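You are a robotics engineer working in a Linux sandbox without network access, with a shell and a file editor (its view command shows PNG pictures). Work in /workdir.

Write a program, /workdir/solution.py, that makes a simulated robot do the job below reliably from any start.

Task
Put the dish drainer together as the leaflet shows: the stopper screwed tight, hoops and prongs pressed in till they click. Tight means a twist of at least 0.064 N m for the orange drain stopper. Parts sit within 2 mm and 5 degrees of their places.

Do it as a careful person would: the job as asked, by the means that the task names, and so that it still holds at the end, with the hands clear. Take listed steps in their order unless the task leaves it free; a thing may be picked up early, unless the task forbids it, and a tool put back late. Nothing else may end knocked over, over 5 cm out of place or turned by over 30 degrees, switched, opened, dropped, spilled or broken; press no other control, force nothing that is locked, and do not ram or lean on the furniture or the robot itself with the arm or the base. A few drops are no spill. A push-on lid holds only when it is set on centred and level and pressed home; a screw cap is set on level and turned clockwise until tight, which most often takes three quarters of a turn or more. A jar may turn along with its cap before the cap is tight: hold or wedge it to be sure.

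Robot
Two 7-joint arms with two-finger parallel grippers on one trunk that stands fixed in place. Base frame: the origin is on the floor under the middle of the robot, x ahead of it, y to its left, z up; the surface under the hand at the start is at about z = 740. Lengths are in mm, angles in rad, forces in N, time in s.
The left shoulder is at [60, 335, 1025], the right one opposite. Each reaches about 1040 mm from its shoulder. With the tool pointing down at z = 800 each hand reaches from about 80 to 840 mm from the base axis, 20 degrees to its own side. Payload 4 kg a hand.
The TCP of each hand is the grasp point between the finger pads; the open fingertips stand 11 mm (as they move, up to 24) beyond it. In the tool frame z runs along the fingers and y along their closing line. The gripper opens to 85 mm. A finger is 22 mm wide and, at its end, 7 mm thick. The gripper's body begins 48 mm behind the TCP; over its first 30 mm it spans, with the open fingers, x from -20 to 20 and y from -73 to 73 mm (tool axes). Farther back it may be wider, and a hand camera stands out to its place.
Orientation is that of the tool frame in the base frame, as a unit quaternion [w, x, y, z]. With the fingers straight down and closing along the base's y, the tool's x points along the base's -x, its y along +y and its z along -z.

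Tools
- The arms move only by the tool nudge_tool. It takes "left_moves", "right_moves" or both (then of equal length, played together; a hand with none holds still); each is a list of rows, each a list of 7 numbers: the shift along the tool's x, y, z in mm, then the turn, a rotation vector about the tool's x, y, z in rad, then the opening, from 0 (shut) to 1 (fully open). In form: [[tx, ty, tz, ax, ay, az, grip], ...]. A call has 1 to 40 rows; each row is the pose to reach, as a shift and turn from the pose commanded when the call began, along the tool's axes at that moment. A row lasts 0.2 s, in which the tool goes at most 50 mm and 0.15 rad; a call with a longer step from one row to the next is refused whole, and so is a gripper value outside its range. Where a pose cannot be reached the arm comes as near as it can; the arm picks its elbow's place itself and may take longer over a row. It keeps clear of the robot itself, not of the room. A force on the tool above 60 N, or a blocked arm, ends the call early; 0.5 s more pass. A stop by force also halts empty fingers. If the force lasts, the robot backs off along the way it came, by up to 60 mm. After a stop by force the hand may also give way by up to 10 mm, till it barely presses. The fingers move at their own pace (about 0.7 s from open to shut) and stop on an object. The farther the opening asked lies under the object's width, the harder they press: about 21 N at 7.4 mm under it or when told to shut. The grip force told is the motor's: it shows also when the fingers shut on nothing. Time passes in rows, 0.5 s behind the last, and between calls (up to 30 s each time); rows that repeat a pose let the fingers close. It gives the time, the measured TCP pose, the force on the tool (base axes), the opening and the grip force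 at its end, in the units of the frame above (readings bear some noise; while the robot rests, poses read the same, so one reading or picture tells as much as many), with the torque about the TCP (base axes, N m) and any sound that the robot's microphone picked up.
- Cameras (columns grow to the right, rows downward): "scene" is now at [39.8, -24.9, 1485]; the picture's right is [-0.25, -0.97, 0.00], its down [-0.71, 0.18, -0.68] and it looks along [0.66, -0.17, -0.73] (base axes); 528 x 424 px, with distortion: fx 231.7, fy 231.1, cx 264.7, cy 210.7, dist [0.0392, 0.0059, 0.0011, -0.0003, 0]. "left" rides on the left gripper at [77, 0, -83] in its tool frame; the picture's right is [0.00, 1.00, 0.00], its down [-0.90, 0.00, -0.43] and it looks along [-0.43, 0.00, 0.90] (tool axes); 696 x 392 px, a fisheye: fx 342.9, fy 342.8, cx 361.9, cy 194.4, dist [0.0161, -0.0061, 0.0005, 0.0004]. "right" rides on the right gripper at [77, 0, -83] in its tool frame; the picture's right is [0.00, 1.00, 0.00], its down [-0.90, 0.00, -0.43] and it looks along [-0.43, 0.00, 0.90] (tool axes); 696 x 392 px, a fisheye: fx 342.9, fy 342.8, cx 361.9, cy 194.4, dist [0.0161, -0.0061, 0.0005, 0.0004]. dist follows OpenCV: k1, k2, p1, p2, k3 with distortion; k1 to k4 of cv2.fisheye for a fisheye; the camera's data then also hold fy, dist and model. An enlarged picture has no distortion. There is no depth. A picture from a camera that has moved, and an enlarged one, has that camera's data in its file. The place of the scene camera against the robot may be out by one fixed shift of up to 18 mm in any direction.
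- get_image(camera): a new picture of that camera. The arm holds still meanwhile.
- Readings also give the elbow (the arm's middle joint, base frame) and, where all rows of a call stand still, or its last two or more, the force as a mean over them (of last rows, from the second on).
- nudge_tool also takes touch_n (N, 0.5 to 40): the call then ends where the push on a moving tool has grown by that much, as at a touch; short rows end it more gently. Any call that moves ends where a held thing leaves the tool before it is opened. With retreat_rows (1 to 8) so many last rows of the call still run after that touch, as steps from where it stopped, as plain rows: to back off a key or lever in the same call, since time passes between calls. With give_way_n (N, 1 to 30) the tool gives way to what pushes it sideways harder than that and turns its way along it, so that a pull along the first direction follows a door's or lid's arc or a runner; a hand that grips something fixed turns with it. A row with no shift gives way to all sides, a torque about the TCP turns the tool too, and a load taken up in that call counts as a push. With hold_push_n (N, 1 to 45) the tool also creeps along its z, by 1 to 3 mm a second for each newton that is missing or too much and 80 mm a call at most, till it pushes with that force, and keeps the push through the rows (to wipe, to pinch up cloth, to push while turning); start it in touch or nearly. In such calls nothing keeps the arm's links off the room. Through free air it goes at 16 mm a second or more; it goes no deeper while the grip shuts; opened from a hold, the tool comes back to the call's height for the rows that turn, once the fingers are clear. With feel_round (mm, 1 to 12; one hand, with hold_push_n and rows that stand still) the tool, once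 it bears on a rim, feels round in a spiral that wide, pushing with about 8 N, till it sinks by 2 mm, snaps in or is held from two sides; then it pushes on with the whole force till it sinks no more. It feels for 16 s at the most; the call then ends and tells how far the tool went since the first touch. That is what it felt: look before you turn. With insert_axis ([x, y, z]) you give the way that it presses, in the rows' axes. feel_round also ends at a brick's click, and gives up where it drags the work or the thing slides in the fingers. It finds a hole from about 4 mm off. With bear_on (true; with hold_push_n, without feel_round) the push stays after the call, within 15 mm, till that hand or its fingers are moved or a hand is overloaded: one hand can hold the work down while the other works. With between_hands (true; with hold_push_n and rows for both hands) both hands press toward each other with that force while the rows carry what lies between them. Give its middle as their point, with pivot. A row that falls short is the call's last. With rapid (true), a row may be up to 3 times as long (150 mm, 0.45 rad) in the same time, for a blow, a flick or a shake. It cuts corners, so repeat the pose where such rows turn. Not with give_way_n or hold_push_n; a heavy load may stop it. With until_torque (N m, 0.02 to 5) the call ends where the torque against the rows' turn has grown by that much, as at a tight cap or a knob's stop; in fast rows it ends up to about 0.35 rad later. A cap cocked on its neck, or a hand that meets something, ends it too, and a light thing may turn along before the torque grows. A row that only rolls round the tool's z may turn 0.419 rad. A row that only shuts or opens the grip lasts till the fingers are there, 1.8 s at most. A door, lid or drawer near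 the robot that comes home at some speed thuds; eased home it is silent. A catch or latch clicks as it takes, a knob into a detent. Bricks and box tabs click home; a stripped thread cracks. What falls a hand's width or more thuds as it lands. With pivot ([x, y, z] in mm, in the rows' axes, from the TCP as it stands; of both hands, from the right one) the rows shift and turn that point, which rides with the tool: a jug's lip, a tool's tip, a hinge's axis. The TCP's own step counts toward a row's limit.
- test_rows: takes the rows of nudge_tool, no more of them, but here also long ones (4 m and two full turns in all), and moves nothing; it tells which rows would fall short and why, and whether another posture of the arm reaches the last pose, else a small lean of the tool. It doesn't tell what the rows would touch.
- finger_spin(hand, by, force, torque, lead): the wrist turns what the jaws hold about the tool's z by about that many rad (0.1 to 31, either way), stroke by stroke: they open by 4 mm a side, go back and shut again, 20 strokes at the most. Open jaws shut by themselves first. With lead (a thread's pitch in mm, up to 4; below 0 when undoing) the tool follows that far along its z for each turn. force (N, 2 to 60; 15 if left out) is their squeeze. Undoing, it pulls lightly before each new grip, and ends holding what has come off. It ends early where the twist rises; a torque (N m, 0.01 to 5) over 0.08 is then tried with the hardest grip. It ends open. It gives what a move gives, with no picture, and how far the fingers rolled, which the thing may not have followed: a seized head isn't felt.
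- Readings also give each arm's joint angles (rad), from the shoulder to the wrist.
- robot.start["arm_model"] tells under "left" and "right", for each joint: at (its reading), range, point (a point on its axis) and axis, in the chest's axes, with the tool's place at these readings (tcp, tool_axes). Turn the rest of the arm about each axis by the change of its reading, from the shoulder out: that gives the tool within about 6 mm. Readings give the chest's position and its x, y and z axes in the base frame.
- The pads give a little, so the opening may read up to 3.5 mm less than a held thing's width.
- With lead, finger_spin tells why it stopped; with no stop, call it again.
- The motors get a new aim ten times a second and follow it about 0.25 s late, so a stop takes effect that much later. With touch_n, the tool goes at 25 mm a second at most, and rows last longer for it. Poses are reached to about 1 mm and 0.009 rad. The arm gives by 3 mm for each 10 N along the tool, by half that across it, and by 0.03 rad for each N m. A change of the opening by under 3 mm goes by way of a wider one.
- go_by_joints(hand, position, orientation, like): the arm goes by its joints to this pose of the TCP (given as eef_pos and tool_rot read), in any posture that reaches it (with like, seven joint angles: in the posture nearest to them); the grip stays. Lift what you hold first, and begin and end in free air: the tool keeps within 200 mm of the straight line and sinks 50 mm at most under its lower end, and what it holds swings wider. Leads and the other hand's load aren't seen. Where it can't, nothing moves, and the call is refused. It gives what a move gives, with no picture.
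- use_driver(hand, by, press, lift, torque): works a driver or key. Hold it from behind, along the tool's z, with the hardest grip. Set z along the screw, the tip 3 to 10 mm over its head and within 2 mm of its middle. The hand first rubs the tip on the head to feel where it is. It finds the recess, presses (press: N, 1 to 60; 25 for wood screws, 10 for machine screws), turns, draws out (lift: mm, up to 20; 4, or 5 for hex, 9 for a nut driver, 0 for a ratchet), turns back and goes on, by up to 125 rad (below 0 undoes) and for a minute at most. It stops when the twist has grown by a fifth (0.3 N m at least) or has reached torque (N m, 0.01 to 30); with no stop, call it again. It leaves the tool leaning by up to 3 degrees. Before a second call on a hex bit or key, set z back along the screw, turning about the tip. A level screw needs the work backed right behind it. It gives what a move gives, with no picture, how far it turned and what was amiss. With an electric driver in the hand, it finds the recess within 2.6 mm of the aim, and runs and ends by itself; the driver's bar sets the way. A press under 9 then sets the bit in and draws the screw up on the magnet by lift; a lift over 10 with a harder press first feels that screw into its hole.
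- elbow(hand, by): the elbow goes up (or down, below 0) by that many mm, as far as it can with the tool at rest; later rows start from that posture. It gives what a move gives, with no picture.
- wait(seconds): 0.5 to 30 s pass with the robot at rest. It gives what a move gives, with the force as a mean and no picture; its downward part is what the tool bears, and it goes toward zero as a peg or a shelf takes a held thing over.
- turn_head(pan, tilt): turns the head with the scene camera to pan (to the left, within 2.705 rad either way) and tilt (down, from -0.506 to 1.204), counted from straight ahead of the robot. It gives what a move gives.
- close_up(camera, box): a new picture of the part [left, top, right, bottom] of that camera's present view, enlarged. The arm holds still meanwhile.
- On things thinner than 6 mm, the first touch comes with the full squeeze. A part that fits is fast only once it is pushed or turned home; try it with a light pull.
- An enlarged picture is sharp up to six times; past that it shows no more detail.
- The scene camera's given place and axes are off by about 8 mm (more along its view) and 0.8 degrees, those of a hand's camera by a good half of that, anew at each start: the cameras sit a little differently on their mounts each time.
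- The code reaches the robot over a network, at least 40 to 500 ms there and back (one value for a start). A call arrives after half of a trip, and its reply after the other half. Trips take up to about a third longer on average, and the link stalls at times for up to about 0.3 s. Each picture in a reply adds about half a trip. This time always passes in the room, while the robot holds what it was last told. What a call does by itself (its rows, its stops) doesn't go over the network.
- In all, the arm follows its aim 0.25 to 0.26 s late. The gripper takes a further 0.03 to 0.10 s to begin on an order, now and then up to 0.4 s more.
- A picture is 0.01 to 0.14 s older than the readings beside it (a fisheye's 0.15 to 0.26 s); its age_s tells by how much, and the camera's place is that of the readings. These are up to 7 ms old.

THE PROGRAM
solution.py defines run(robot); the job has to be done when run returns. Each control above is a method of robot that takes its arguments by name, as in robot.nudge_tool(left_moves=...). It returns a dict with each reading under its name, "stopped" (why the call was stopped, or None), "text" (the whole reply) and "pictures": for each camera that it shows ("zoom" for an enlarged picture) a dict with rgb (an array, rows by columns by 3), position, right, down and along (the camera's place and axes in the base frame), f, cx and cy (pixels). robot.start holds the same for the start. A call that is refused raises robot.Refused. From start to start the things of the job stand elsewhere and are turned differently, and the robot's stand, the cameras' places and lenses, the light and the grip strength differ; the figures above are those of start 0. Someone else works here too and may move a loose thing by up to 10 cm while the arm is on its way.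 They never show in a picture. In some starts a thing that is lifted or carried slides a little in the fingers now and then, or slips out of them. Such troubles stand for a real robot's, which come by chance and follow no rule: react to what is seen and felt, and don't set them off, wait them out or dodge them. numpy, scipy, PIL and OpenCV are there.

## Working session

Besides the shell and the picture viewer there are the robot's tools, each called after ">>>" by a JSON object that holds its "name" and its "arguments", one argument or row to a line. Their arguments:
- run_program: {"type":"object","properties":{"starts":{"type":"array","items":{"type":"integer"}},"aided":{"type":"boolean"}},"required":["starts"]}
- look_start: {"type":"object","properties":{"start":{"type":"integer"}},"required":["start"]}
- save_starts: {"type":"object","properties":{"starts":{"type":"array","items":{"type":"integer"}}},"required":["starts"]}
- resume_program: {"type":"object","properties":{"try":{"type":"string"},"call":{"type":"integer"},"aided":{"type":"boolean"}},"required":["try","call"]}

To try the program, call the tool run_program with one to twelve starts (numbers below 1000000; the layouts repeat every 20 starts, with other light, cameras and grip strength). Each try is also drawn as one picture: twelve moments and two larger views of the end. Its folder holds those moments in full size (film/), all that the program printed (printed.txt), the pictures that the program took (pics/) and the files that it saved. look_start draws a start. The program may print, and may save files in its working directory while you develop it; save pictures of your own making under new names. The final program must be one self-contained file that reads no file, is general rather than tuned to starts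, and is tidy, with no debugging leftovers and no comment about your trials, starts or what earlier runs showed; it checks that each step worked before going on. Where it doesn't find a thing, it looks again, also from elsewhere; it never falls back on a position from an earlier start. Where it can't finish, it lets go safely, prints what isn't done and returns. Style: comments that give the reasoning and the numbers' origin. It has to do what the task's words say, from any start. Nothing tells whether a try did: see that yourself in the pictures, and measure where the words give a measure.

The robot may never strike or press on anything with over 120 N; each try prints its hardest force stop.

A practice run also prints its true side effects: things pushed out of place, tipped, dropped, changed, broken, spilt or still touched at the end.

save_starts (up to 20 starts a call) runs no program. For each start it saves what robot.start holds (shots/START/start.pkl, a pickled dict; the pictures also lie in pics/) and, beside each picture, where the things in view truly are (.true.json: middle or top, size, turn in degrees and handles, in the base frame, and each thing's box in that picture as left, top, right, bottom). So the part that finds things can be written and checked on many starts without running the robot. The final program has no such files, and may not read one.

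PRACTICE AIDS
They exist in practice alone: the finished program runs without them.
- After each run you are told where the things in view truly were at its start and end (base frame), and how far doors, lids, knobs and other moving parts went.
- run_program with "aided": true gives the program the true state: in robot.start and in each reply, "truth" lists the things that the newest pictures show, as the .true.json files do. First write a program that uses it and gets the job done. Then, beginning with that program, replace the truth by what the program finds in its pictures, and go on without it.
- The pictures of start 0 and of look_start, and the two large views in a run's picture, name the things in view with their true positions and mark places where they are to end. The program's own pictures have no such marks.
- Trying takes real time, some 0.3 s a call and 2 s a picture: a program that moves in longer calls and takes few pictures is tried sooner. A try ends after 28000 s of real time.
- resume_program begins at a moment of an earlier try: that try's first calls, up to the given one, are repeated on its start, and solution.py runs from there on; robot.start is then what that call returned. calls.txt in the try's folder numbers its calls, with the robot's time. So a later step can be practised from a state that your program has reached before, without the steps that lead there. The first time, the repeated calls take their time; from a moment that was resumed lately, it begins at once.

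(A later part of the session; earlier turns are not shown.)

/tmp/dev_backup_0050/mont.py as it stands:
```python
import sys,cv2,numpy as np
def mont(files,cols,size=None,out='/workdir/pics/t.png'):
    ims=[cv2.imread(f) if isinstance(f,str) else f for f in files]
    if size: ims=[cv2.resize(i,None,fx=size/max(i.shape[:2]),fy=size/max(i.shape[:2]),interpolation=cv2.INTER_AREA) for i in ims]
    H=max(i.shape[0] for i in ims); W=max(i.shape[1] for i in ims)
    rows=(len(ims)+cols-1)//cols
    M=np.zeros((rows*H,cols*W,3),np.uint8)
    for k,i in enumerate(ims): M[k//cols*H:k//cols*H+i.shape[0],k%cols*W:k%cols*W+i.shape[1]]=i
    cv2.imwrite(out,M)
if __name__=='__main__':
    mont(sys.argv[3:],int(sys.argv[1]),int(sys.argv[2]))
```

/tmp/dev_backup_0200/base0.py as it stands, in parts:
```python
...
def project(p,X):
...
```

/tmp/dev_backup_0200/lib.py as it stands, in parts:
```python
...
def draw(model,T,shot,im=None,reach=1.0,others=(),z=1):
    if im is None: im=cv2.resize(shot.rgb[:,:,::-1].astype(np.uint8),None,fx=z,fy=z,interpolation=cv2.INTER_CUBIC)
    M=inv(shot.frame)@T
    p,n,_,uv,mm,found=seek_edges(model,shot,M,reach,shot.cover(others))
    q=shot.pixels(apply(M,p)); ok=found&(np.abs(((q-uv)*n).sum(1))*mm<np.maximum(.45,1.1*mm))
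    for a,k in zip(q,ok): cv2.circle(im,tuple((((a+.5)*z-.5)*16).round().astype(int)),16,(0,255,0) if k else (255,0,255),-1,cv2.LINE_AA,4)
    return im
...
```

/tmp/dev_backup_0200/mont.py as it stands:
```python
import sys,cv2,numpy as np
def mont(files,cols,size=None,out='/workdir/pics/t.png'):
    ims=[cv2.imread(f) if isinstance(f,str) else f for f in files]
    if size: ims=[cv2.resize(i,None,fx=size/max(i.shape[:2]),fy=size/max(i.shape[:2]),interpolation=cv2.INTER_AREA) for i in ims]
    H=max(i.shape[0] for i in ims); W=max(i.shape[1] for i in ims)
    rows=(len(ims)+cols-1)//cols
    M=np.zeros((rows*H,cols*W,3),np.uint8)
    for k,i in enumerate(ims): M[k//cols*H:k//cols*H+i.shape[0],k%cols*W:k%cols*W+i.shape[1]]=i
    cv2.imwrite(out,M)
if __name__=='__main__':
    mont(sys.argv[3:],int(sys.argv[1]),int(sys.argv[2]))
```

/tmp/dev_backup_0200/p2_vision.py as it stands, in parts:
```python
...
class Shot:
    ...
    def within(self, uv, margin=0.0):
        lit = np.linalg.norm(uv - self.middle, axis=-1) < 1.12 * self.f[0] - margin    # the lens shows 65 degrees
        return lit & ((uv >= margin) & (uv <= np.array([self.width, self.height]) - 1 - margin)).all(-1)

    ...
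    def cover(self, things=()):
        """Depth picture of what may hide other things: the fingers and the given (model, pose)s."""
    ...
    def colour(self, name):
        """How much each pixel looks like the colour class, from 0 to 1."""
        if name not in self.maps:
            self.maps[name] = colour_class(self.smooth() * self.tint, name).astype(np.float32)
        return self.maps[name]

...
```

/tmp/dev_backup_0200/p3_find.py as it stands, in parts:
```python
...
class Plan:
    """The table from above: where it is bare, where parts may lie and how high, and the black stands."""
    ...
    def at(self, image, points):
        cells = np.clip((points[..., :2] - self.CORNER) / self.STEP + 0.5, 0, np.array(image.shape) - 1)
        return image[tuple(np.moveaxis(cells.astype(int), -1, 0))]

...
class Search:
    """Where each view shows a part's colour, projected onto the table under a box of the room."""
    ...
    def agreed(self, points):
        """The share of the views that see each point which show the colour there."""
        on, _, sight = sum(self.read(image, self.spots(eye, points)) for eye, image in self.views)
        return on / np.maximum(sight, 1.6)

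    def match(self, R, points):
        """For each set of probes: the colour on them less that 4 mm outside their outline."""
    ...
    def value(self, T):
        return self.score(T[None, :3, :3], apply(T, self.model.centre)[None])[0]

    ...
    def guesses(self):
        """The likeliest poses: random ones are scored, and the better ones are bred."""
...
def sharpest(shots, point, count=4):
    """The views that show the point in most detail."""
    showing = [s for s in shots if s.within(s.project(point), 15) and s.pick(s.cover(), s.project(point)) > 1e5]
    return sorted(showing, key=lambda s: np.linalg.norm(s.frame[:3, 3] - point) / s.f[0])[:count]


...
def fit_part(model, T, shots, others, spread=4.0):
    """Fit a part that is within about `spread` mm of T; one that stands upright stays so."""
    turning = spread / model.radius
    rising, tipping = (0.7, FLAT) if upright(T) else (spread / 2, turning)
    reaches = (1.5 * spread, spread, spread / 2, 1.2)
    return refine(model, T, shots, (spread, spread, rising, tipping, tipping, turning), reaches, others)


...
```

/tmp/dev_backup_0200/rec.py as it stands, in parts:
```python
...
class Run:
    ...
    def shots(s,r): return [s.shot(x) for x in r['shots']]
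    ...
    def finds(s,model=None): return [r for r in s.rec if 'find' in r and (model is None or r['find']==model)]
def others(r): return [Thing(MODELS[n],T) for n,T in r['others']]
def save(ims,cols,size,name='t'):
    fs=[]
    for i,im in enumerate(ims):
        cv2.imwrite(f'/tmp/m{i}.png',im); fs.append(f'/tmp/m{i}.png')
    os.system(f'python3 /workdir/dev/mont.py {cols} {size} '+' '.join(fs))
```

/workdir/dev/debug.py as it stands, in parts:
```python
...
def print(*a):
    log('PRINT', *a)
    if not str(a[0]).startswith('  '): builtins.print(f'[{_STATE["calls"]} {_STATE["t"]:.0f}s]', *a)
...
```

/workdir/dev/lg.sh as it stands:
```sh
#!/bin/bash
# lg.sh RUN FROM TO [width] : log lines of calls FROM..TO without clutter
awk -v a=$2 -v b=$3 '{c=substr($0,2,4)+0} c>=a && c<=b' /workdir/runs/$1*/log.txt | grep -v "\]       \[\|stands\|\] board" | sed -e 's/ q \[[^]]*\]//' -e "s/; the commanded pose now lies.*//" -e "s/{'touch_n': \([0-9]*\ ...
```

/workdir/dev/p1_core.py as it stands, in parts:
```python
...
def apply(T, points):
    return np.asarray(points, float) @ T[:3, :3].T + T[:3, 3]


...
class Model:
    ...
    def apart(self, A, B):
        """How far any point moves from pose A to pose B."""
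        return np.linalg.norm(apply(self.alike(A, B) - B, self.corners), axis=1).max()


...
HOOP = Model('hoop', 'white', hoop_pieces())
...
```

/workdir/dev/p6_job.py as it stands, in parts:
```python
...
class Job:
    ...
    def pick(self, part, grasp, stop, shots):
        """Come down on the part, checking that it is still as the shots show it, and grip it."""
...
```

View /workdir/runs/020_start66/film.png

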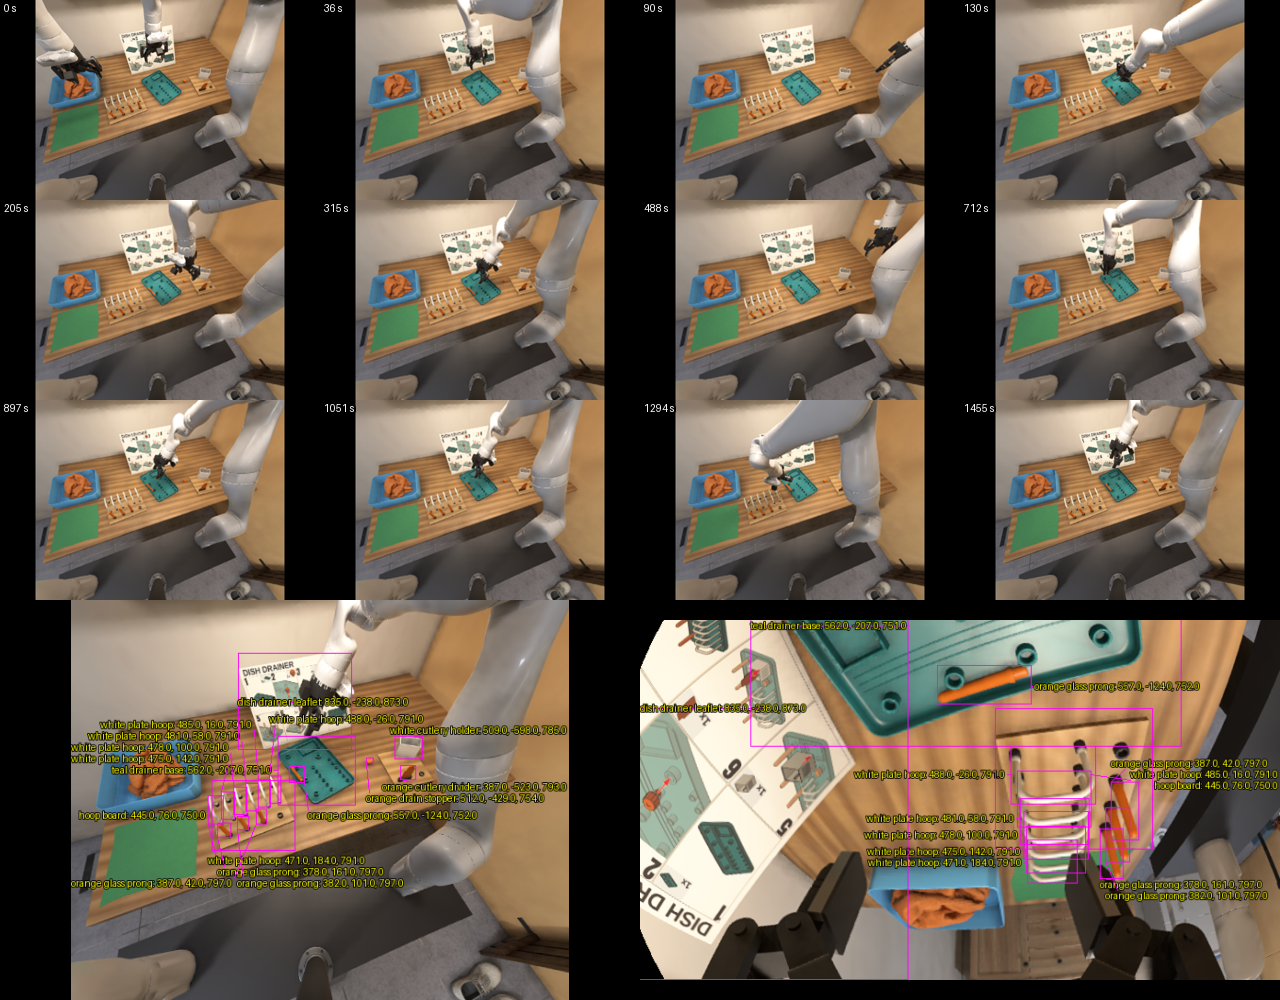

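```bash
cd /workdir; grep "== drag\|== lay\|== put\|== hand\|PRINT\|plan \|DROP" runs/020_start87/log.txt | cut -c1-200 | sed 's/  */ /g' | head -40; echo; grep "== drag\|== lay\|== put\|== hand\|PRINT\|plan \|DROP" runs/020_start70/log.txt | cut -c1-200 | sed 's/  */ /g' | head -70
```

```text
[ 85 153.3] plan stopper [515.4, -416.6, 762.7] tilt 0.0 yaw 143.1 to_place 0.0s grasp [0.0, 0.0, 29.9] tilt 0 cost 0.00 pick 0.00 gap 41.5
[ 98 177.9] DROP stopper
[ 100 180.6] PRINT Looking again: the stopper has left the fingers.
[ 175 302.9] plan stopper [555.8, -211.1, 757.5] tilt 88.7 yaw -104.9 fish 0.1s grasp [-17.8, 0.0, 24.9] tilt 89 cost 1.41 pick 0.26 gap 41.5
[ 185 321.1] == put_down stopper
[ 201 352.0] plan stopper [588.6, -365.8, 752.3] tilt 90.0 yaw -1.0 to_place 1.6s None
[ 201 352.0] plan stopper [588.6, -365.8, 752.3] tilt 90.0 yaw -1.0 best_stop 1.6s None
[ 201 352.0] plan stopper [588.6, -365.8, 752.3] tilt 90.0 yaw -1.0 best_stop 0.1s grasp [16.4, 0.0, 20.5] tilt 90 cost 0.70 pick 0.00 gap 41.5
[ 214 376.8] == put_down stopper
[ 230 407.0] plan stopper [589.9, -365.9, 752.1] tilt 90.0 yaw -177.0 to_place 1.3s None
[ 230 407.0] plan stopper [589.9, -365.9, 752.1] tilt 90.0 yaw -177.0 best_stop 1.3s None
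[ 230 407.0] plan stopper [589.9, -365.9, 752.1] tilt 90.0 yaw -177.0 best_stop 0.1s grasp [-16.4, 0.0, 20.5] tilt 90 cost 0.70 pick 0.00 gap 41.5
[ 240 427.6] == put_down stopper
[ 256 457.4] plan stopper [591.7, -365.8, 752.3] tilt 89.2 yaw 0.7 to_place 1.4s None
[ 256 457.4] plan stopper [591.7, -365.8, 752.3] tilt 89.2 yaw 0.7 best_stop 1.3s None
[ 256 457.4] plan stopper [591.7, -365.8, 752.3] tilt 89.2 yaw 0.7 best_stop 0.1s grasp [16.4, 0.0, 20.5] tilt 90 cost 0.70 pick 0.01 gap 41.5
[ 266 479.1] == put_down stopper
[ 282 509.5] plan stopper [589.2, -365.7, 752.5] tilt 89.7 yaw -0.0 to_place 1.5s None
[ 282 509.5] plan stopper [589.2, -365.7, 752.5] tilt 89.7 yaw -0.0 best_stop 1.4s None
[ 282 509.5] plan stopper [589.2, -365.7, 752.5] tilt 89.7 yaw -0.0 best_stop 0.1s grasp [-16.4, 0.0, 20.5] tilt 90 cost 0.70 pick 0.00 gap 41.5
[ 292 531.2] == put_down stopper
[ 308 561.0] plan stopper [588.6, -365.3, 752.3] tilt 89.9 yaw -2.4 to_place 1.3s None
[ 308 561.0] plan stopper [588.6, -365.3, 752.3] tilt 89.9 yaw -2.4 best_stop 1.4s None
[ 308 561.0] plan stopper [588.6, -365.3, 752.3] tilt 89.9 yaw -2.4 best_stop 0.1s grasp [16.4, 0.0, 20.5] tilt 90 cost 0.70 pick 0.01 gap 41.5
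[ 319 583.7] == put_down stopper
[ 335 613.9] plan stopper [590.0, -365.5, 752.2] tilt 90.5 yaw -171.7 to_place 1.8s None
[ 335 613.9] plan stopper [590.0, -365.5, 752.2] tilt 90.5 yaw -171.7 best_stop 1.8s None
[ 335 613.9] plan stopper [590.0, -365.5, 752.2] tilt 90.5 yaw -171.7 best_stop 0.1s grasp [-16.4, 0.0, 20.5] tilt 90 cost 0.70 pick 0.00 gap 41.5
[ 345 635.7] == put_down stopper
[ 361 665.5] plan stopper [590.2, -366.7, 752.4] tilt 89.8 yaw -0.3 to_place 1.5s None
[ 361 665.5] plan stopper [590.2, -366.7, 752.4] tilt 89.8 yaw -0.3 best_stop 1.5s None
[ 361 665.5] plan stopper [590.2, -366.7, 752.4] tilt 89.8 yaw -0.3 best_stop 0.1s grasp [16.4, 0.0, 20.5] tilt 90 cost 0.70 pick 0.01 gap 41.5
[ 371 687.0] == put_down stopper
[ 387 717.2] plan stopper [590.8, -366.0, 752.3] tilt 90.6 yaw -171.8 to_place 1.4s None
[ 387 717.2] plan stopper [590.8, -366.0, 752.3] tilt 90.6 yaw -171.8 best_stop 1.4s None
[ 387 717.2] plan stopper [590.8, -366.0, 752.3] tilt 90.6 yaw -171.8 best_stop 0.1s grasp [-16.4, 0.0, 20.5] tilt 90 cost 0.70 pick 0.00 gap 41.5
[ 397 738.5] == put_down stopper
[ 413 768.3] plan stopper [590.3, -365.2, 752.3] tilt 90.2 yaw 156.3 to_place 1.8s None
[ 413 768.3] plan stopper [590.3, -365.2, 752.3] tilt 90.2 yaw 156.3 best_stop 1.6s None
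[ 413 768.3] plan stopper [590.3, -365.2, 752.3] tilt 90.2 yaw 156.3 best_stop 0.2s grasp [16.4, 0.0, 20.5] tilt 90 cost 0.70 pick 0.00 gap 41.5

[ 71 129.4] plan hoop [461.9, -36.5, 791.3] tilt 0.0 yaw 8.8 to_place 0.0s grasp [0.0, 0.0, 90.0] tilt 0 cost 0.00 pick 0.02 gap 24
[ 80 179.5] DROP hoop
[ 82 182.7] PRINT Looking again: the hoop has left the fingers.
[ 150 286.3] plan hoop [456.0, 5.4, 791.6] tilt 0.0 yaw 8.7 to_place 0.0s grasp [0.0, 0.0, 90.0] tilt 0 cost 0.00 pick 0.03 gap 24
[ 173 363.0] plan hoop [449.4, 46.9, 791.5] tilt 0.0 yaw 8.7 to_place 0.0s grasp [0.0, 0.0, 90.0] tilt 0 cost 0.00 pick 0.01 gap 24
[ 182 384.3] DROP hoop
[ 184 387.4] PRINT Looking again: the hoop has left the fingers.
[ 265 548.7] plan hoop [466.5, 15.2, 759.9] tilt 82.3 yaw 123.0 to_place 0.7s None
[ 265 548.7] plan hoop [466.5, 15.2, 759.9] tilt 82.3 yaw 123.0 vice_stop 0.5s grasp [-0.9, 18.9, 80.0] tilt 90 cost 1.80 pick 0.36 gap 24
[ 277 576.4] == hand_over hoop
[ 295 618.8] plan hoop [399.7, -0.0, 997.2] tilt 0.3 yaw -178.8 to_place 0.0s grasp [0.0, 0.0, 90.0] tilt 0 cost 0.00 pick 0.01 gap 24
[ 305 644.2] PRINT Looking again: the hoop has left the fingers.
[ 420 853.5] plan hoop [642.7, -139.6, 756.5] tilt 106.3 yaw -170.1 to_place 0.8s None
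[ 420 853.5] plan hoop [642.7, -139.6, 756.5] tilt 106.3 yaw -170.1 vice_stop 0.2s grasp [40.0, 17.0, 39.0] tilt 90 cost 1.40 pick 0.12 gap 24
[ 431 883.6] == hand_over hoop
[ 451 926.7] plan hoop [400.7, -0.7, 999.4] tilt 1.4 yaw -179.0 to_place 0.0s grasp [0.0, 0.0, 90.0] tilt 0 cost 0.00 pick 0.02 gap 24
[ 488 1006.2] plan hoop [439.5, 89.7, 791.6] tilt 0.0 yaw 8.9 to_place 0.0s grasp [0.0, 0.0, 90.0] tilt 0 cost 0.00 pick 0.01 gap 24
[ 502 1046.9] DROP hoop
[ 504 1050.1] PRINT Looking again: the hoop has left the fingers.
[ 588 1218.7] PRINT Looking again: no hoop is seen where it can be gripped.
[ 667 1381.7] plan hoop [638.2, -212.3, 760.9] tilt 114.0 yaw 125.0 to_place 0.5s None
[ 667 1381.7] plan hoop [638.2, -212.3, 760.9] tilt 114.0 yaw 125.0 vice_stop 0.5s None
[ 667 1381.7] plan hoop [638.2, -212.3, 760.9] tilt 114.0 yaw 125.0 fish 2.7s grasp [40.0, 16.8, 48.3] tilt 99 cost 1.37 pick 1.02 gap 12.4
[ 677 1412.6] == lay_aside hoop
[ 677 1412.6] == put_down hoop
[ 693 1448.1] plan hoop [605.9, 36.3, 745.7] tilt 91.3 yaw -146.7 to_place 0.6s None
[ 693 1448.1] plan hoop [605.9, 36.3, 745.7] tilt 91.3 yaw -146.7 vice_stop 0.5s grasp [40.0, 20.0, 39.0] tilt 90 cost 1.70 pick 0.50 gap 16
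[ 703 1472.1] == hand_over hoop
[ 723 1514.5] plan hoop [401.2, 0.6, 997.5] tilt 1.3 yaw -179.8 to_place 0.0s grasp [0.0, 0.0, 90.0] tilt 0 cost 0.00 pick 0.02 gap 24
[ 775 1642.3] PRINT Looking again: the hoop does not go home.
```

```bash
cd /workdir; dev/lg.sh 020_start70 295 306 | grep -v "fit base"; echo; dev/lg.sh 020_start70 723 776 | grep -v "fit base" | awk '!/fit hoop/ || /pics \[[0-9]*\] /' 
```

```text
[ 295 618.8] fit hoop pics [292, 295] q 0.78 moved 2.1 [399.7, -0.0, 997.2] tilt 0.3 yaw -178.8 | err [-0.3, -0.0, -1.8] true tilt 1 yaw -89.0
[ 295 618.8] plan hoop [399.7, -0.0, 997.2] tilt 0.3 yaw -178.8 to_place 0.0s grasp [0.0, 0.0, 90.0] tilt 0 cost 0.00 pick 0.01 gap 24
[ 296 622.0] nudge 8 R [398.9, 1.2, 1100.7] tilt 0.6 yaw -178.7 F [-0.3, 0.2, -0.9] gap 23.5 
[ 298 623.4] fit hoop pics [298] q 0.92 moved 0.8 [399.4, -0.4, 997.2] tilt 0.3 yaw -179.3 | err [-0.6, -0.4, -1.8] true tilt 1 yaw -89.0
[ 299 626.9] nudge 3 t8 R [398.8, 0.7, 1057.0] tilt 0.3 yaw -179.4 F [-0.9, -1.3, 0.1] gap 23.5 
[ 300 629.0] nudge 6 t4 R [400.1, 0.3, 1044.9] tilt 0.6 yaw -178.9 F [0.7, 0.1, -0.2] gap 23.5 
[ 301 630.6] nudge 2 R [400.1, 0.4, 1045.1] tilt 0.6 yaw -179.0 F [0.5, 0.3, 0.7] gap 8.1 
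[ 302 632.3] nudge 2 L [359.8, 9.0, 990.2] tilt 89.7 yaw -90.6 F [-0.7, -0.2, 1.4] gap 38.3 
[ 303 634.2] nudge 5 L [359.6, 89.3, 990.6] tilt 89.7 yaw -90.3 F [-0.5, 0.1, -0.6] gap 38.3 
[ 304 640.1] nudge 25 L [362.9, 590.6, 1119.5] tilt 0.0 yaw -179.8 F [0.7, -0.7, -0.4] gap 38.3 
[ 304 640.1] == deliver hoop
[ 304 640.1] == insert hoop
[ 305 644.2] nudge 17 R [584.4, -230.3, 966.7] tilt 0.3 yaw -109.2 F [0.2, -1.7, 0.3] gap 0.1 stopped in row 16: the held thing left the tool ['heard: thud']
[ 305 644.2] PRINT Looking again: the hoop has left the fingers.
[ 305 644.2] == look_again hoop
[ 305 644.2] == survey hoop
[ 305 644.2] == find_base hoop
[ 306 646.3] nudge 6 R [516.4, -236.8, 945.7] tilt 11.5 yaw -123.1 F [-0.5, 1.0, -0.1] gap 85.0 

[ 723 1514.5] plan hoop [401.2, 0.6, 997.5] tilt 1.3 yaw -179.8 to_place 0.0s grasp [0.0, 0.0, 90.0] tilt 0 cost 0.00 pick 0.02 gap 24
[ 724 1520.7] nudge 23 R [409.1, -34.2, 1118.9] tilt 15.4 yaw -113.5 F [0.4, -0.7, -0.1] gap 24.3 
[ 725 1525.0] nudge 17 R [402.6, -0.8, 1098.7] tilt 1.5 yaw 0.0 F [-1.1, -0.1, -0.4] gap 24.3 
[ 726 1526.5] elbow 0 {'hand': 'right', 'by': 200} R [402.7, -0.8, 1098.9] tilt 1.5 yaw -0.1 F [0.7, 0.0, 0.4] gap 24.3 
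[ 727 1527.7] nudge 2 R [402.9, -0.0, 1099.7] tilt 1.1 yaw 0.3 F [0.2, -0.3, -0.6] gap 24.3 
[ 729 1529.1] fit hoop pics [729] q 0.96 moved 2.5 [401.8, 1.1, 996.7] tilt 0.7 yaw -0.1 | err [0.8, 0.1, -1.3] true tilt 0 yaw 90.0
[ 730 1532.7] nudge 3 t8 R [400.3, 1.7, 1055.7] tilt 0.4 yaw -0.0 F [-0.6, -0.2, -0.5] gap 24.3 
[ 731 1534.7] nudge 6 t4 R [400.4, 1.8, 1044.9] tilt 0.4 yaw -0.0 F [0.1, -0.4, -0.5] gap 24.3 
[ 732 1536.4] nudge 2 R [400.4, 1.9, 1045.1] tilt 0.3 yaw 0.0 F [0.3, 0.2, -0.4] gap 8.1 
[ 733 1538.1] nudge 2 L [440.8, 9.6, 990.4] tilt 89.8 yaw -89.9 F [0.0, 0.7, 1.0] gap 38.4 
[ 734 1540.2] nudge 6 L [439.9, 89.1, 989.7] tilt 89.8 yaw -89.8 F [-0.2, -0.3, -1.2] gap 38.4 
[ 735 1546.3] nudge 26 L [367.4, 590.9, 1119.5] tilt 0.5 yaw 179.9 F [-0.2, 0.1, -0.6] gap 38.4 
[ 735 1546.3] == deliver hoop
[ 735 1546.3] == insert hoop
[ 736 1555.1] nudge 39 R [495.1, -135.9, 998.5] tilt 0.2 yaw -153.4 F [-0.5, -0.5, 0.2] gap 8.1 
[ 737 1560.6] nudge 23 R [574.8, -252.0, 958.7] tilt 0.4 yaw 78.0 F [-0.1, -0.7, -0.1] gap 8.1 
[ 738 1562.2] elbow 0 {'hand': 'right', 'by': 200} R [574.7, -252.0, 959.1] tilt 0.4 yaw 78.1 F [0.6, -1.0, 0.3] gap 8.1 
[ 739 1563.4] nudge 2 R [574.6, -252.1, 959.0] tilt 0.2 yaw 78.1 F [0.4, 0.2, 0.4] gap 8.1 
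[ 742 1564.8] HELD hoop true-gripped [-1.0, 1.4, -1.6] true-est [-0.4, 1.0, -1.4] tilt true 0 gripped 0.1 est 0.5
[ 743 1571.1] nudge 5 t8 R [574.8, -252.5, 862.0] tilt 0.3 yaw 79.1 F [0.1, 0.0, -0.7] gap 8.1 
[ 746 1572.5] HELD hoop true-gripped [-0.8, 1.0, -1.7] true-est [-0.1, 0.7, -1.4] tilt true 0 gripped 0.5 est 0.4
[ 747 1575.2] nudge 2 t8 R [573.7, -251.9, 855.4] tilt 0.6 yaw 79.1 F [-0.7, -0.2, 1.4] gap 8.1 
[ 748 1576.9] nudge 16 t4 R [574.0, -252.0, 854.1] tilt 0.6 yaw 79.1 F [-0.3, 0.4, 0.9] gap 8.1 stopped in row 4: TOUCH
[ 749 1578.2] nudge 2 R [573.8, -252.2, 863.9] tilt 0.5 yaw 79.1 F [0.1, -0.8, -1.4] gap 8.1 
[ 750 1579.5] nudge 2 t8 R [573.6, -251.9, 861.4] tilt 0.5 yaw 79.6 F [0.2, -0.7, -0.1] gap 8.1 
[ 753 1580.8] HELD hoop true-gripped [-0.5, 1.1, -1.8] true-est [0.2, 0.8, -1.5] tilt true 1 gripped 0.4 est 0.4
[ 754 1583.5] nudge 2 t8 R [574.1, -252.1, 855.1] tilt 0.4 yaw 79.0 F [-0.6, 0.5, 0.2] gap 8.1 
[ 755 1585.4] nudge 16 t4 R [574.9, -252.2, 854.0] tilt 0.4 yaw 79.1 F [0.4, -0.3, 1.2] gap 8.1 stopped in row 5: TOUCH
[ 756 1597.1] nudge 2 {'hold_push_n': 6, 'feel_round': 3} R [577.6, -256.5, 844.9] tilt 0.8 yaw 79.4 F [0.3, -0.7, 0.3] gap 8.1 stopped in row 2: it sank and bears again, or is held from two sides 
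[ 757 1598.4] nudge 2 R [577.3, -256.3, 854.4] tilt 0.8 yaw 79.4 F [-0.6, 0.3, -0.8] gap 8.1 
[ 758 1599.8] nudge 2 t8 R [574.3, -252.8, 862.1] tilt 0.8 yaw 79.0 F [-0.4, -0.2, 0.0] gap 8.1 
[ 761 1601.2] HELD hoop true-gripped [-6.0, 3.3, -3.5] true-est [-5.5, 3.1, -3.3] tilt true 9 gripped 0.8 est 0.2
[ 762 1604.6] nudge 2 t8 R [574.8, -244.0, 861.6] tilt 0.5 yaw 80.9 F [0.4, -0.5, 0.8] gap 8.1 
[ 765 1606.0] HELD hoop true-gripped [-5.8, 3.4, -3.8] true-est [-3.3, 1.9, 1.9] tilt true 9 gripped 0.5 est 1.8
[ 766 1609.3] nudge 2 t8 R [574.1, -245.9, 856.1] tilt 2.3 yaw 80.2 F [0.4, -0.5, 0.6] gap 8.1 
[ 769 1610.7] HELD hoop true-gripped [-6.0, 3.4, -3.2] true-est [-3.7, 0.8, 2.8] tilt true 9 gripped 2.2 est 1.2
[ 770 1613.9] nudge 2 t8 R [574.5, -246.3, 856.0] tilt 3.2 yaw 79.7 F [-0.5, 0.7, -0.3] gap 8.1 
[ 771 1615.2] nudge 2 t8 R [574.1, -246.0, 850.4] tilt 3.2 yaw 79.2 F [-0.7, 0.2, 0.8] gap 8.1 
[ 772 1618.4] nudge 16 t4 R [574.9, -245.6, 837.9] tilt 3.7 yaw 79.2 F [0.2, -0.3, -0.5] gap 8.1 stopped in row 11: TOUCH
[ 773 1635.9] nudge 2 {'hold_push_n': 6, 'feel_round': 5} R [570.5, -244.6, 829.9] tilt 3.8 yaw 79.7 F [0.3, -2.9, 7.2] gap 8.1 
[ 773 1635.9] == fasten hoop
[ 774 1640.0] nudge 16 t20 R [574.2, -244.0, 817.5] tilt 4.6 yaw 79.7 F [-0.7, -1.9, 21.6] gap 7.8 
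[ 775 1642.3] nudge 16 t10 R [572.5, -243.1, 804.4] tilt 4.6 yaw 79.7 F [-0.6, -0.7, 2.2] gap 6.0 stopped in row 7: TOUCH
[ 775 1642.3] PRINT Looking again: the hoop does not go home.
[ 775 1642.3] Traceback (most recent call last):
[ 775 1642.3] END
```

```bash
cd /workdir; grep -A3 "find hoop\|stands hoop" runs/020_start70/log.txt | grep -v "^--\|nudge\|==\|plan\|stands [sdp]\|find [sdp]\|holder" | cut -c1-150 | sed 's/  */ /g' | head -70; cat dev/t45.py dev/t61.py
```

```text
[ 71 129.4] stands hoop 6 of 6 pics [63, 68, 71] 1.6s rss 397
[ 71 129.4] [430.2, 171.1, 791.2] tilt 0.0 yaw 8.8 
[ 71 129.4] [437.1, 129.5, 791.4] tilt 0.0 yaw 8.7 
[ 71 129.4] [443.1, 88.0, 791.2] tilt 0.0 yaw 9.1 
[ 150 286.3] stands hoop 5 of 6 pics [142, 147, 150] 1.5s rss 436
[ 150 286.3] [430.5, 171.2, 791.2] tilt 0.0 yaw 8.3 
[ 150 286.3] [443.3, 88.3, 791.5] tilt 0.0 yaw 8.8 
[ 150 286.3] [449.4, 46.9, 791.5] tilt 0.0 yaw 8.7 
[ 150 286.3] find hoop 0 of 1 pics [142, 147, 150] 8.6s rss 441
[ 150 286.3] board hoop board [415.2, 60.3, 751.1] tilt 0.0 yaw -81.0
[ 150 286.3] board fittings board [392.2, -547.0, 755.1] tilt 0.0 yaw -70.5
[ 254 493.8] stands hoop 3 of 5 pics [244, 249, 254] 1.6s rss 441
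[ 254 493.8] [429.6, 170.7, 791.4] tilt 0.0 yaw 8.3 
[ 254 493.8] [435.9, 129.6, 791.1] tilt 0.0 yaw 8.2 
[ 254 493.8] [442.2, 87.9, 791.4] tilt 0.0 yaw 8.3 
[ 254 493.8] find hoop 1 of 2 pics [244, 249, 254] 8.7s rss 449
[ 254 493.8] [466.5, 14.9, 761.0] tilt 82.5 yaw 123.3 
[ 254 493.8] board hoop board [413.2, 60.3, 751.2] tilt 0.0 yaw -81.0
[ 254 493.8] board fittings board [392.2, -547.0, 755.2] tilt 0.0 yaw -70.5
[ 265 548.7] find hoop 1 of 1 pics [257, 260, 265] 2.2s rss 449
[ 265 548.7] [466.5, 15.2, 759.9] tilt 82.3 yaw 123.0 | err [-1.5, -1.8, -0.1] true tilt 82 yaw -135.0
[ 411 804.1] stands hoop 3 of 5 pics [405, 408, 411] 2.4s rss 577
[ 411 804.1] [426.3, 172.3, 791.8] tilt 0.0 yaw 8.9 
[ 411 804.1] [439.5, 89.7, 791.6] tilt 0.0 yaw 8.9 
[ 411 804.1] [433.9, 131.0, 791.8] tilt 0.0 yaw 8.9 
[ 411 804.1] find hoop 1 of 2 pics [405, 408, 411] 13.7s rss 613
[ 411 804.1] [644.0, -139.4, 754.6] tilt 96.6 yaw -161.2 
[ 411 804.1] board hoop board [411.2, 62.3, 751.4] tilt 0.0 yaw -81.0
[ 411 804.1] board fittings board [392.2, -549.0, 755.4] tilt 0.0 yaw -70.5
[ 420 853.5] find hoop 1 of 1 pics [414, 417, 420] 2.1s rss 613
[ 420 853.5] [642.7, -139.6, 756.5] tilt 106.3 yaw -170.1 | err [0.7, -2.6, 0.5] true tilt 107 yaw -92.0
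[ 570 1150.0] stands hoop 2 of 4 pics [560, 565, 570] 1.5s rss 613
[ 570 1150.0] [426.8, 172.5, 791.4] tilt 0.0 yaw 8.9 
[ 570 1150.0] [434.1, 131.0, 791.4] tilt 0.0 yaw 8.9 
[ 570 1150.0] find hoop 2 of 2 pics [560, 565, 570] 10.1s rss 613
[ 570 1150.0] [728.1, -85.0, 749.0] tilt 89.4 yaw -3.4 
[ 570 1150.0] [632.3, -212.9, 764.3] tilt 102.5 yaw 137.7 
[ 570 1150.0] board hoop board [411.2, 62.3, 751.1] tilt 0.0 yaw -81.0
[ 579 1199.2] find hoop 0 of 1 pics [573, 576, 579] 2.4s rss 613
[ 588 1218.7] find hoop 0 of 1 pics [582, 585, 588] 2.5s rss 613
[ 588 1218.7] PRINT Looking again: no hoop is seen where it can be gripped.
[ 656 1328.6] stands hoop 2 of 4 pics [650, 653, 656] 1.6s rss 613
[ 656 1328.6] [427.4, 172.6, 791.9] tilt 0.0 yaw 9.3 
[ 656 1328.6] [433.3, 131.1, 791.9] tilt 0.0 yaw 9.1 
[ 656 1328.6] find hoop 2 of 2 pics [650, 653, 656] 10.9s rss 613
[ 656 1328.6] [636.1, -213.1, 761.7] tilt 108.9 yaw 122.3 
[ 656 1328.6] [718.0, -422.7, 752.2] tilt 83.5 yaw -87.3 
[ 656 1328.6] board hoop board [411.2, 62.3, 751.5] tilt 0.0 yaw -81.0
[ 667 1381.7] find hoop 1 of 1 pics [659, 662, 667] 2.5s rss 613
[ 667 1381.7] [638.2, -212.3, 760.9] tilt 114.0 yaw 125.0 | err [-0.8, -2.3, 0.9] true tilt 115 yaw -139.0
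[ 693 1448.1] find hoop 1 of 1 pics [687, 690, 693] 1.6s rss 613
[ 693 1448.1] [605.9, 36.3, 745.7] tilt 91.3 yaw -146.7 | err [0.9, -1.7, 0.7] true tilt 91 yaw -56.0
# whole-survey replay: python3 t45.py run[:call] ...
from rec import *
from multiprocessing import Pool
cv2.setNumThreads(1)
def surveys(R):
    out={}
    for r in R.finds():
        if len(r['shots'])>6: out.setdefault(r['shots'][-1][0],[]).append(r)
    return out
def one(job):
    name,call=job
    R=Run(name); rs=surveys(R)[call]; r=rs[0]; S=R.shots(r)
    i=[k for k,x in enumerate(R.rec) if x is r][0]
    base=[x['base'] for x in R.rec[i:] if 'base' in x][0]
    TR={}
    for x in R.rec:
        if 'truth' in x and r['shots'][0][0]<=x['call']<=call:
            for t in x['truth']:
                if 'centre' in t:
                    l=TR.setdefault(t['name'],[])
                    if all(np.linalg.norm(np.array(t['centre'])-u['centre'])>8 for u in l): l.append(t)
    fitted=others(r); t0=time.time(); P=Plan(S,base); boards=[]; stands=[]; loose=[]
    for b in BOARDS:
        T=P.find_board(b,boards)
        if T is not None: boards.append(Thing(b.model,T)); stands+=[Thing(m,T@U) for m,U in b.places]
    line=f'{name[:3]}_{name[9:]}:{call} b{len(boards)}'; del DBG[:]
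    total={m:sum(s.model is m for s in STEPS)-sum(f.model is m for f in fitted) for m in (HOLDER,STOPPER,PRONG,DIVIDER,HOOP)}
    for anywhere,model in itertools.product((False,True),total):
        count=total[model]-sum(p.model is model for p in loose)
        g=[] if anywhere else [T for k,T in stands if k is model]
        if count and (anywhere or g): loose+=find_parts(model,count,S,r['low'],r['high'],fitted+loose,P,g,anywhere)
    for model,count in total.items():
        if not count: continue
        F=[p for p in loose if p.model is model]
        tr=[t for k,l in TR.items() if model.name in k and 'board' not in k for t in l]
        errs=[]
        for f in F:
            c=apply(f.pose,model.centre); t=min(tr,key=lambda t:np.linalg.norm(c-t['centre']))
            errs.append((np.linalg.norm(c-t['centre']),abs(angle(f.pose[:3,2],Z)/DEG-t['tilt'])))
        e=np.array(errs).reshape(-1,2); bad=len(F)<count or e[:,0].max()>4 or e[:,1].max()>6
        q=[d[3:5] for d in DBG if d[1] and any(d[2] is f.pose for f in F)]
        if bad or (q and model not in SELF_STANDING):
            line+=f' | {"**" if bad else ""}{model.name[:4]} {len(F)}/{count} {e[:,0].max() if len(e) else 0:.1f}mm {e[:,1].max() if len(e) else 0:.0f}d '+' '.join('%.2f/%.2f'%x for x in q)
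    return line+f' {time.time()-t0:.0f}s'
if __name__=='__main__':
    jobs=[]
    for a in sys.argv[1:]:
        n,*calls=a.split(':')
        for d in sorted(glob.glob(f'/workdir/runs/{n}')):
            d=os.path.basename(d)
            if not os.path.exists(f'/workdir/runs/{d}/rec.pkl'): continue
            jobs+=[(d,c) for c in surveys(Run(d)) if not calls or str(c) in calls]
    with Pool(2) as p:
        for l in p.imap(one,jobs): print(l,flush=True)
from rec import *
R=Run(sys.argv[1]); save([bgr(R.picture(int(c))) for c in sys.argv[3:]],min(len(sys.argv)-3,3),int(sys.argv[2]))
```

```bash
cd /workdir/dev; export OMP_NUM_THREADS=1 OPENBLAS_NUM_THREADS=1; python3 - <<'E'
from rec import *
R=Run('020_start70')
for r in R.finds('hoop'):
    if r['anywhere'] and len(r['shots'])>6: print([s[0] for s in r['shots']])
for c in (150,254,411,570):
    L=[]
    for x in R.rec:
        if 'truth' in x and c-75<=x['call']<=c:
            for t in x['truth']:
                if 'hoop' in t['name'] and 'board' not in t['name'] and t.get('tilt',0)>3: 
                    k=(t['centre'],t['tilt'],t['yaw'])
                    if k not in L: L.append(k)
    print(c,L[-3:])
E
python3 t61.py 020_start70 640 187 746 742 414; 
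```

```text
[85, 89, 92, 97, 100, 103, 106, 109, 112, 115, 118, 121, 124, 127, 132, 137, 142, 147, 150]
[187, 191, 194, 199, 202, 205, 208, 213, 216, 219, 222, 225, 228, 231, 234, 239, 244, 249, 254]
[308, 314, 317, 320, 325, 328, 331, 334, 337, 340, 343, 346, 349, 354, 357, 360, 363, 366, 369, 372, 375, 378, 381, 384, 389, 394, 399, 402, 405, 408, 411]
[507, 511, 514, 517, 520, 523, 526, 531, 534, 537, 540, 543, 546, 549, 552, 555, 560, 565, 570]
[591, 595, 598, 601, 606, 609, 612, 617, 620, 623, 626, 629, 632, 637, 642, 645, 650, 653, 656]
150 [([639.0, -210.0, 760.0], 115, -138.0)]
254 [([468.0, 17.0, 760.0], 82, -135.0), ([639.0, -210.0, 760.0], 115, -139.0)]
411 [([642.0, -137.0, 756.0], 107, -92.0), ([639.0, -210.0, 760.0], 115, -139.0)]
570 [([607.0, -206.0, 789.0], 17, -83.0), ([639.0, -210.0, 760.0], 115, -139.0)]
```

View /workdir/pics/t.png

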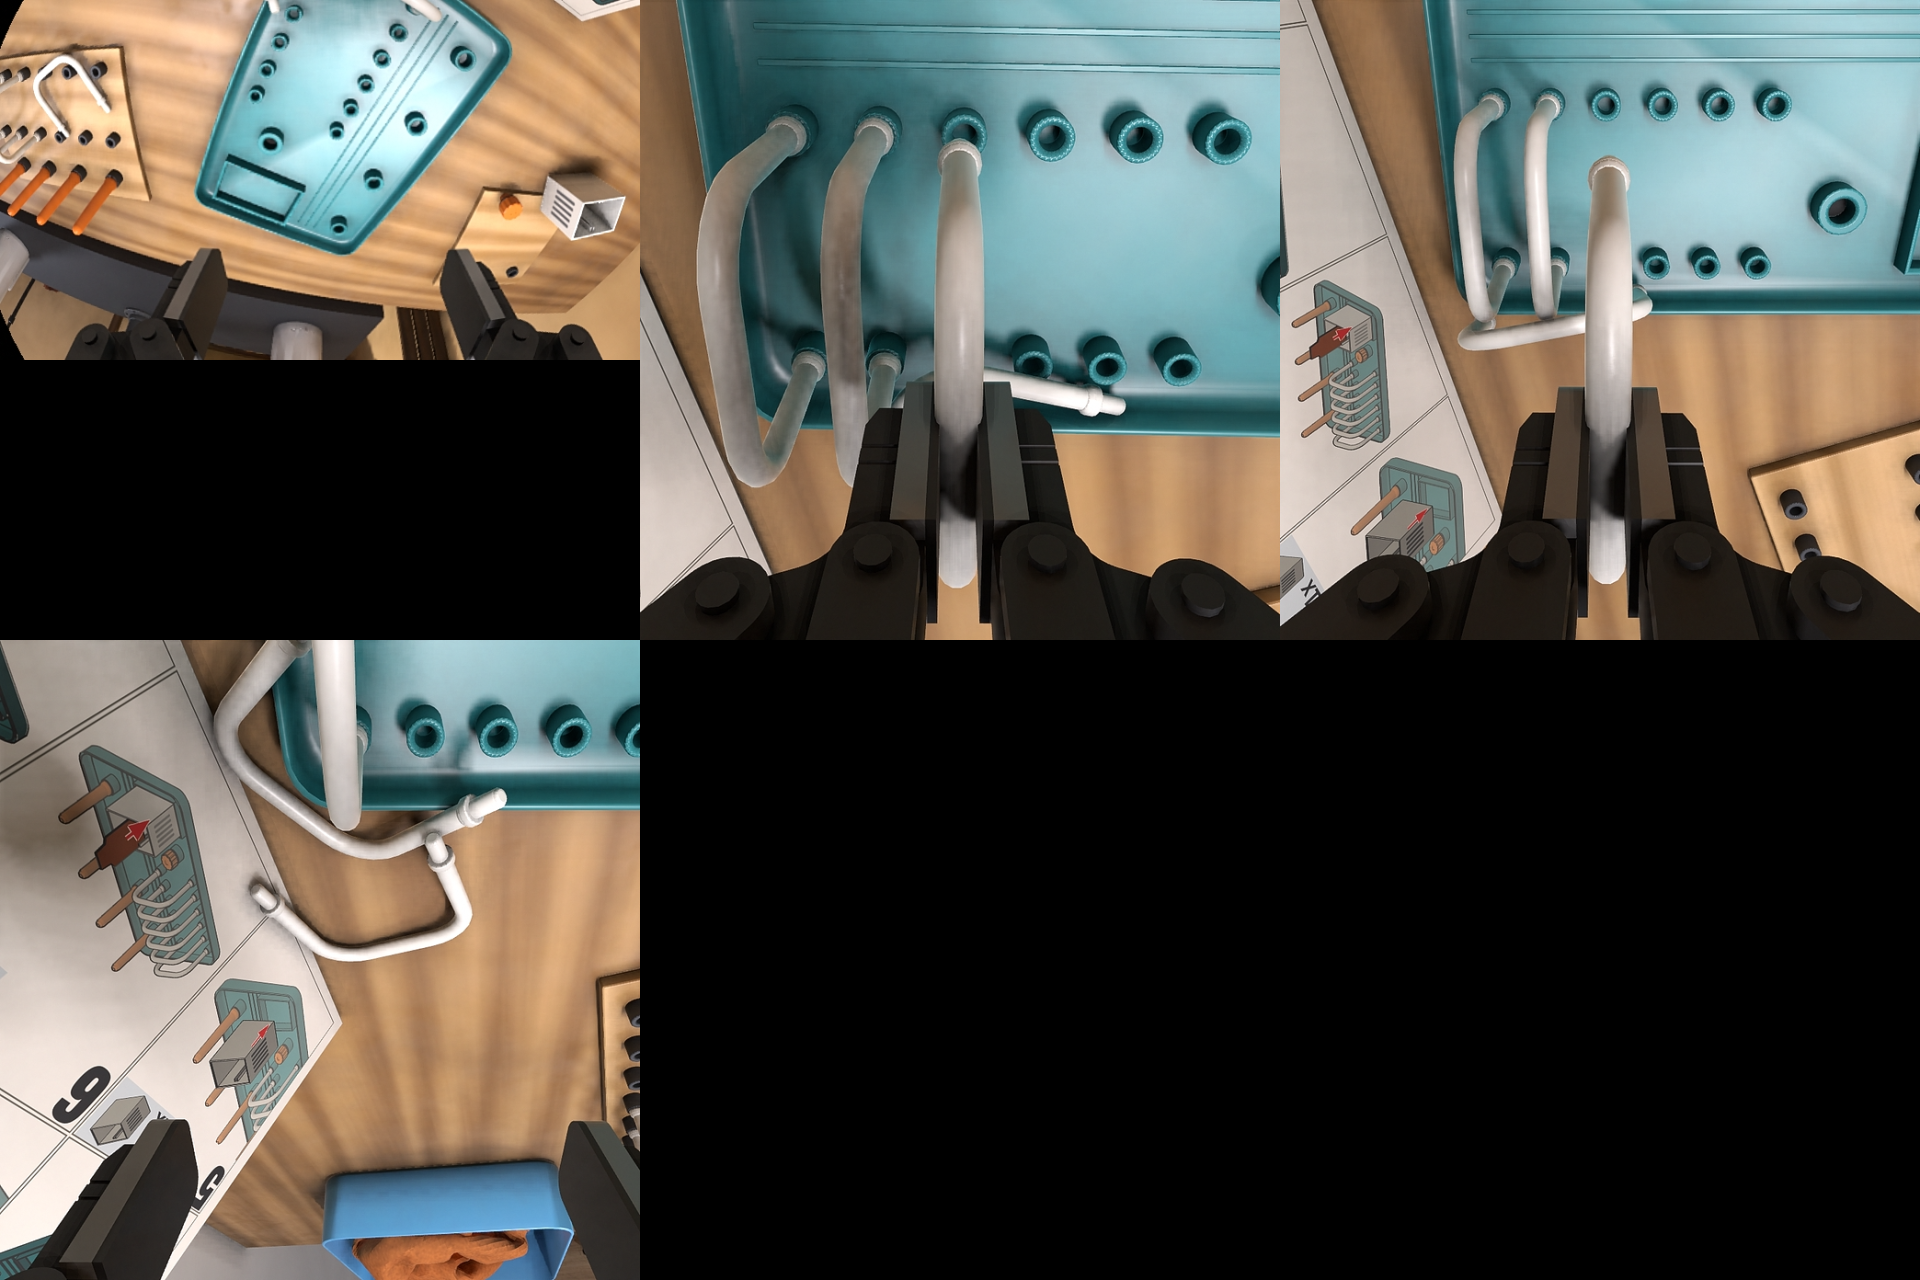

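```bash
cd /workdir/dev; export OMP_NUM_THREADS=1 OPENBLAS_NUM_THREADS=1; cat > t62.py <<'E'
from rec import *
R=Run('020_start70')
T=[r for r in R.finds('hoop') if r['shots'][-1][0]==667][0]['found'][0]
for call in (150,254,411):
    r=[r for r in R.finds('hoop') if r['anywhere'] and r['shots'][-1][0]==call][0]
    i=[k for k,x in enumerate(R.rec) if x is r][0]
    base=[x['base'] for x in R.rec[i:] if 'base' in x][0]
    S=R.shots(r); P=Plan(S,base); se=Search(HOOP,S,r['low'],r['high'],others(r),P)
    V=sharpest(S,apply(T,HOOP.centre))
    U,q=fit_part(HOOP,T,V,others(r))
    pts=apply(U,se.inside+HOOP.centre)
    print(call,'share %.2f'%q,'value %.2f'%se.value(U),'match %.2f'%se.match(U[None,:3,:3],apply(U,se.probes+HOOP.centre)[None])[0],'agreed',np.round(np.sort(se.agreed(pts))[::4],2),'open',P.at(P.open,pts).mean(),[s.call for s in V])
    G=se.guesses(); print('  ',[(round(se.value(g),2),round(HOOP.apart(g,U))) for g in G[:14]])
    print('   seen in',[(s.call,round(float(np.mean(s.within(s.project(pts))&(s.pick(s.cover(others(r)),s.project(pts))>1e5))),1),round(float(np.mean(s.pick(s.colour('white'),s.project(pts)))),1)) for s in S])
    if call==150: save([draw(HOOP,U,s) for s in V],2,700)
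E
python3 t62.py
```

```text
150 share 0.79 value 0.62 match 0.62 agreed [0.63 0.93 0.99 1.   1.   1.   1.   1.  ] open 1.0 [85, 103, 112, 89]
   [(np.float64(0.47), 111), (np.float64(0.47), 137), (np.float64(0.47), 213), (np.float64(0.45), 289), (np.float64(0.44), 166), (np.float64(0.44), 115), (np.float64(0.41), 198), (np.float64(0.46), 209), (np.float64(0.39), 247), (np.float64(0.42), 148), (np.float64(0.41), 288), (np.float64(0.44), 208), (np.float64(0.37), 107), (np.float64(0.43), 187)]
   seen in [(85, 1.0, 1.0), (89, 1.0, 0.9), (92, 0.7, 0.6), (97, 1.0, 0.6), (100, 1.0, 0.7), (103, 1.0, 1.0), (106, 0.0, 0.4), (109, 0.9, 1.0), (112, 1.0, 0.9), (115, 0.2, 0.6), (118, 0.0, 0.0), (121, 1.0, 0.9), (124, 0.7, 0.6), (127, 0.0, 0.0), (132, 0.4, 0.7), (137, 1.0, 1.0), (142, 1.0, 1.0), (147, 1.0, 0.9), (150, 0.0, 0.7)]
254 share 0.79 value 0.57 match 0.57 agreed [0.79 0.98 1.   1.   1.   1.   1.   1.  ] open 1.0 [239, 191, 225, 216]
   [(np.float64(0.9), 285), (np.float64(0.49), 201), (np.float64(0.49), 285), (np.float64(0.47), 110), (np.float64(0.44), 249), (np.float64(0.44), 229), (np.float64(0.43), 103), (np.float64(0.43), 251), (np.float64(0.43), 219), (np.float64(0.41), 253), (np.float64(0.38), 190), (np.float64(0.41), 196), (np.float64(0.38), 191), (np.float64(0.38), 388)]
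   seen in [(187, 0.0, 0.2), (191, 0.9, 1.0), (194, 0.8, 1.0), (199, 0.8, 1.0), (202, 0.4, 0.7), (205, 0.0, 1.0), (208, 0.0, 0.0), (213, 0.6, 0.7), (216, 0.7, 0.9), (219, 0.0, 0.0), (222, 0.2, 0.7), (225, 0.9, 0.9), (228, 0.9, 0.9), (231, 0.0, 0.4), (234, 0.0, 0.0), (239, 0.8, 1.0), (244, 0.6, 0.6), (249, 0.6, 0.7), (254, 0.7, 0.8)]
411 share 0.83 value 0.64 match 0.65 agreed [0.84 0.94 0.97 0.99 1.   1.   1.   1.  ] open 1.0 [366, 317, 408, 314]
   [(np.float64(0.52), 135), (np.float64(0.48), 187), (np.float64(0.41), 327), (np.float64(0.44), 130), (np.float64(0.43), 258), (np.float64(0.43), 125), (np.float64(0.4), 240), (np.float64(0.42), 136), (np.float64(0.38), 114), (np.float64(0.38), 188), (np.float64(0.41), 289), (np.float64(0.42), 247), (np.float64(0.35), 112), (np.float64(0.38), 150)]
   seen in [(308, 0.2, 0.5), (314, 0.8, 1.0), (317, 0.8, 1.0), (320, 0.7, 1.0), (325, 0.1, 0.3), (328, 0.9, 0.9), (331, 0.1, 0.3), (334, 0.0, 0.4), (337, 0.0, 0.0), (340, 0.0, 0.0), (343, 0.0, 0.0), (346, 0.5, 0.7), (349, 0.7, 0.9), (354, 0.7, 0.8), (357, 0.7, 0.6), (360, 0.4, 0.6), (363, 0.4, 0.6), (366, 1.0, 0.9), (369, 0.0, 0.0), (372, 0.9, 0.9), (375, 0.6, 0.9), (378, 0.0, 0.0), (381, 0.0, 0.0), (384, 0.7, 1.0), (389, 0.6, 0.8), (394, 0.5, 0.3), (399, 0.4, 0.6), (402, 0.0, 0.3), (405, 0.7, 0.6), (408, 0.8, 1.0), (411, 0.9, 0.8)]
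```

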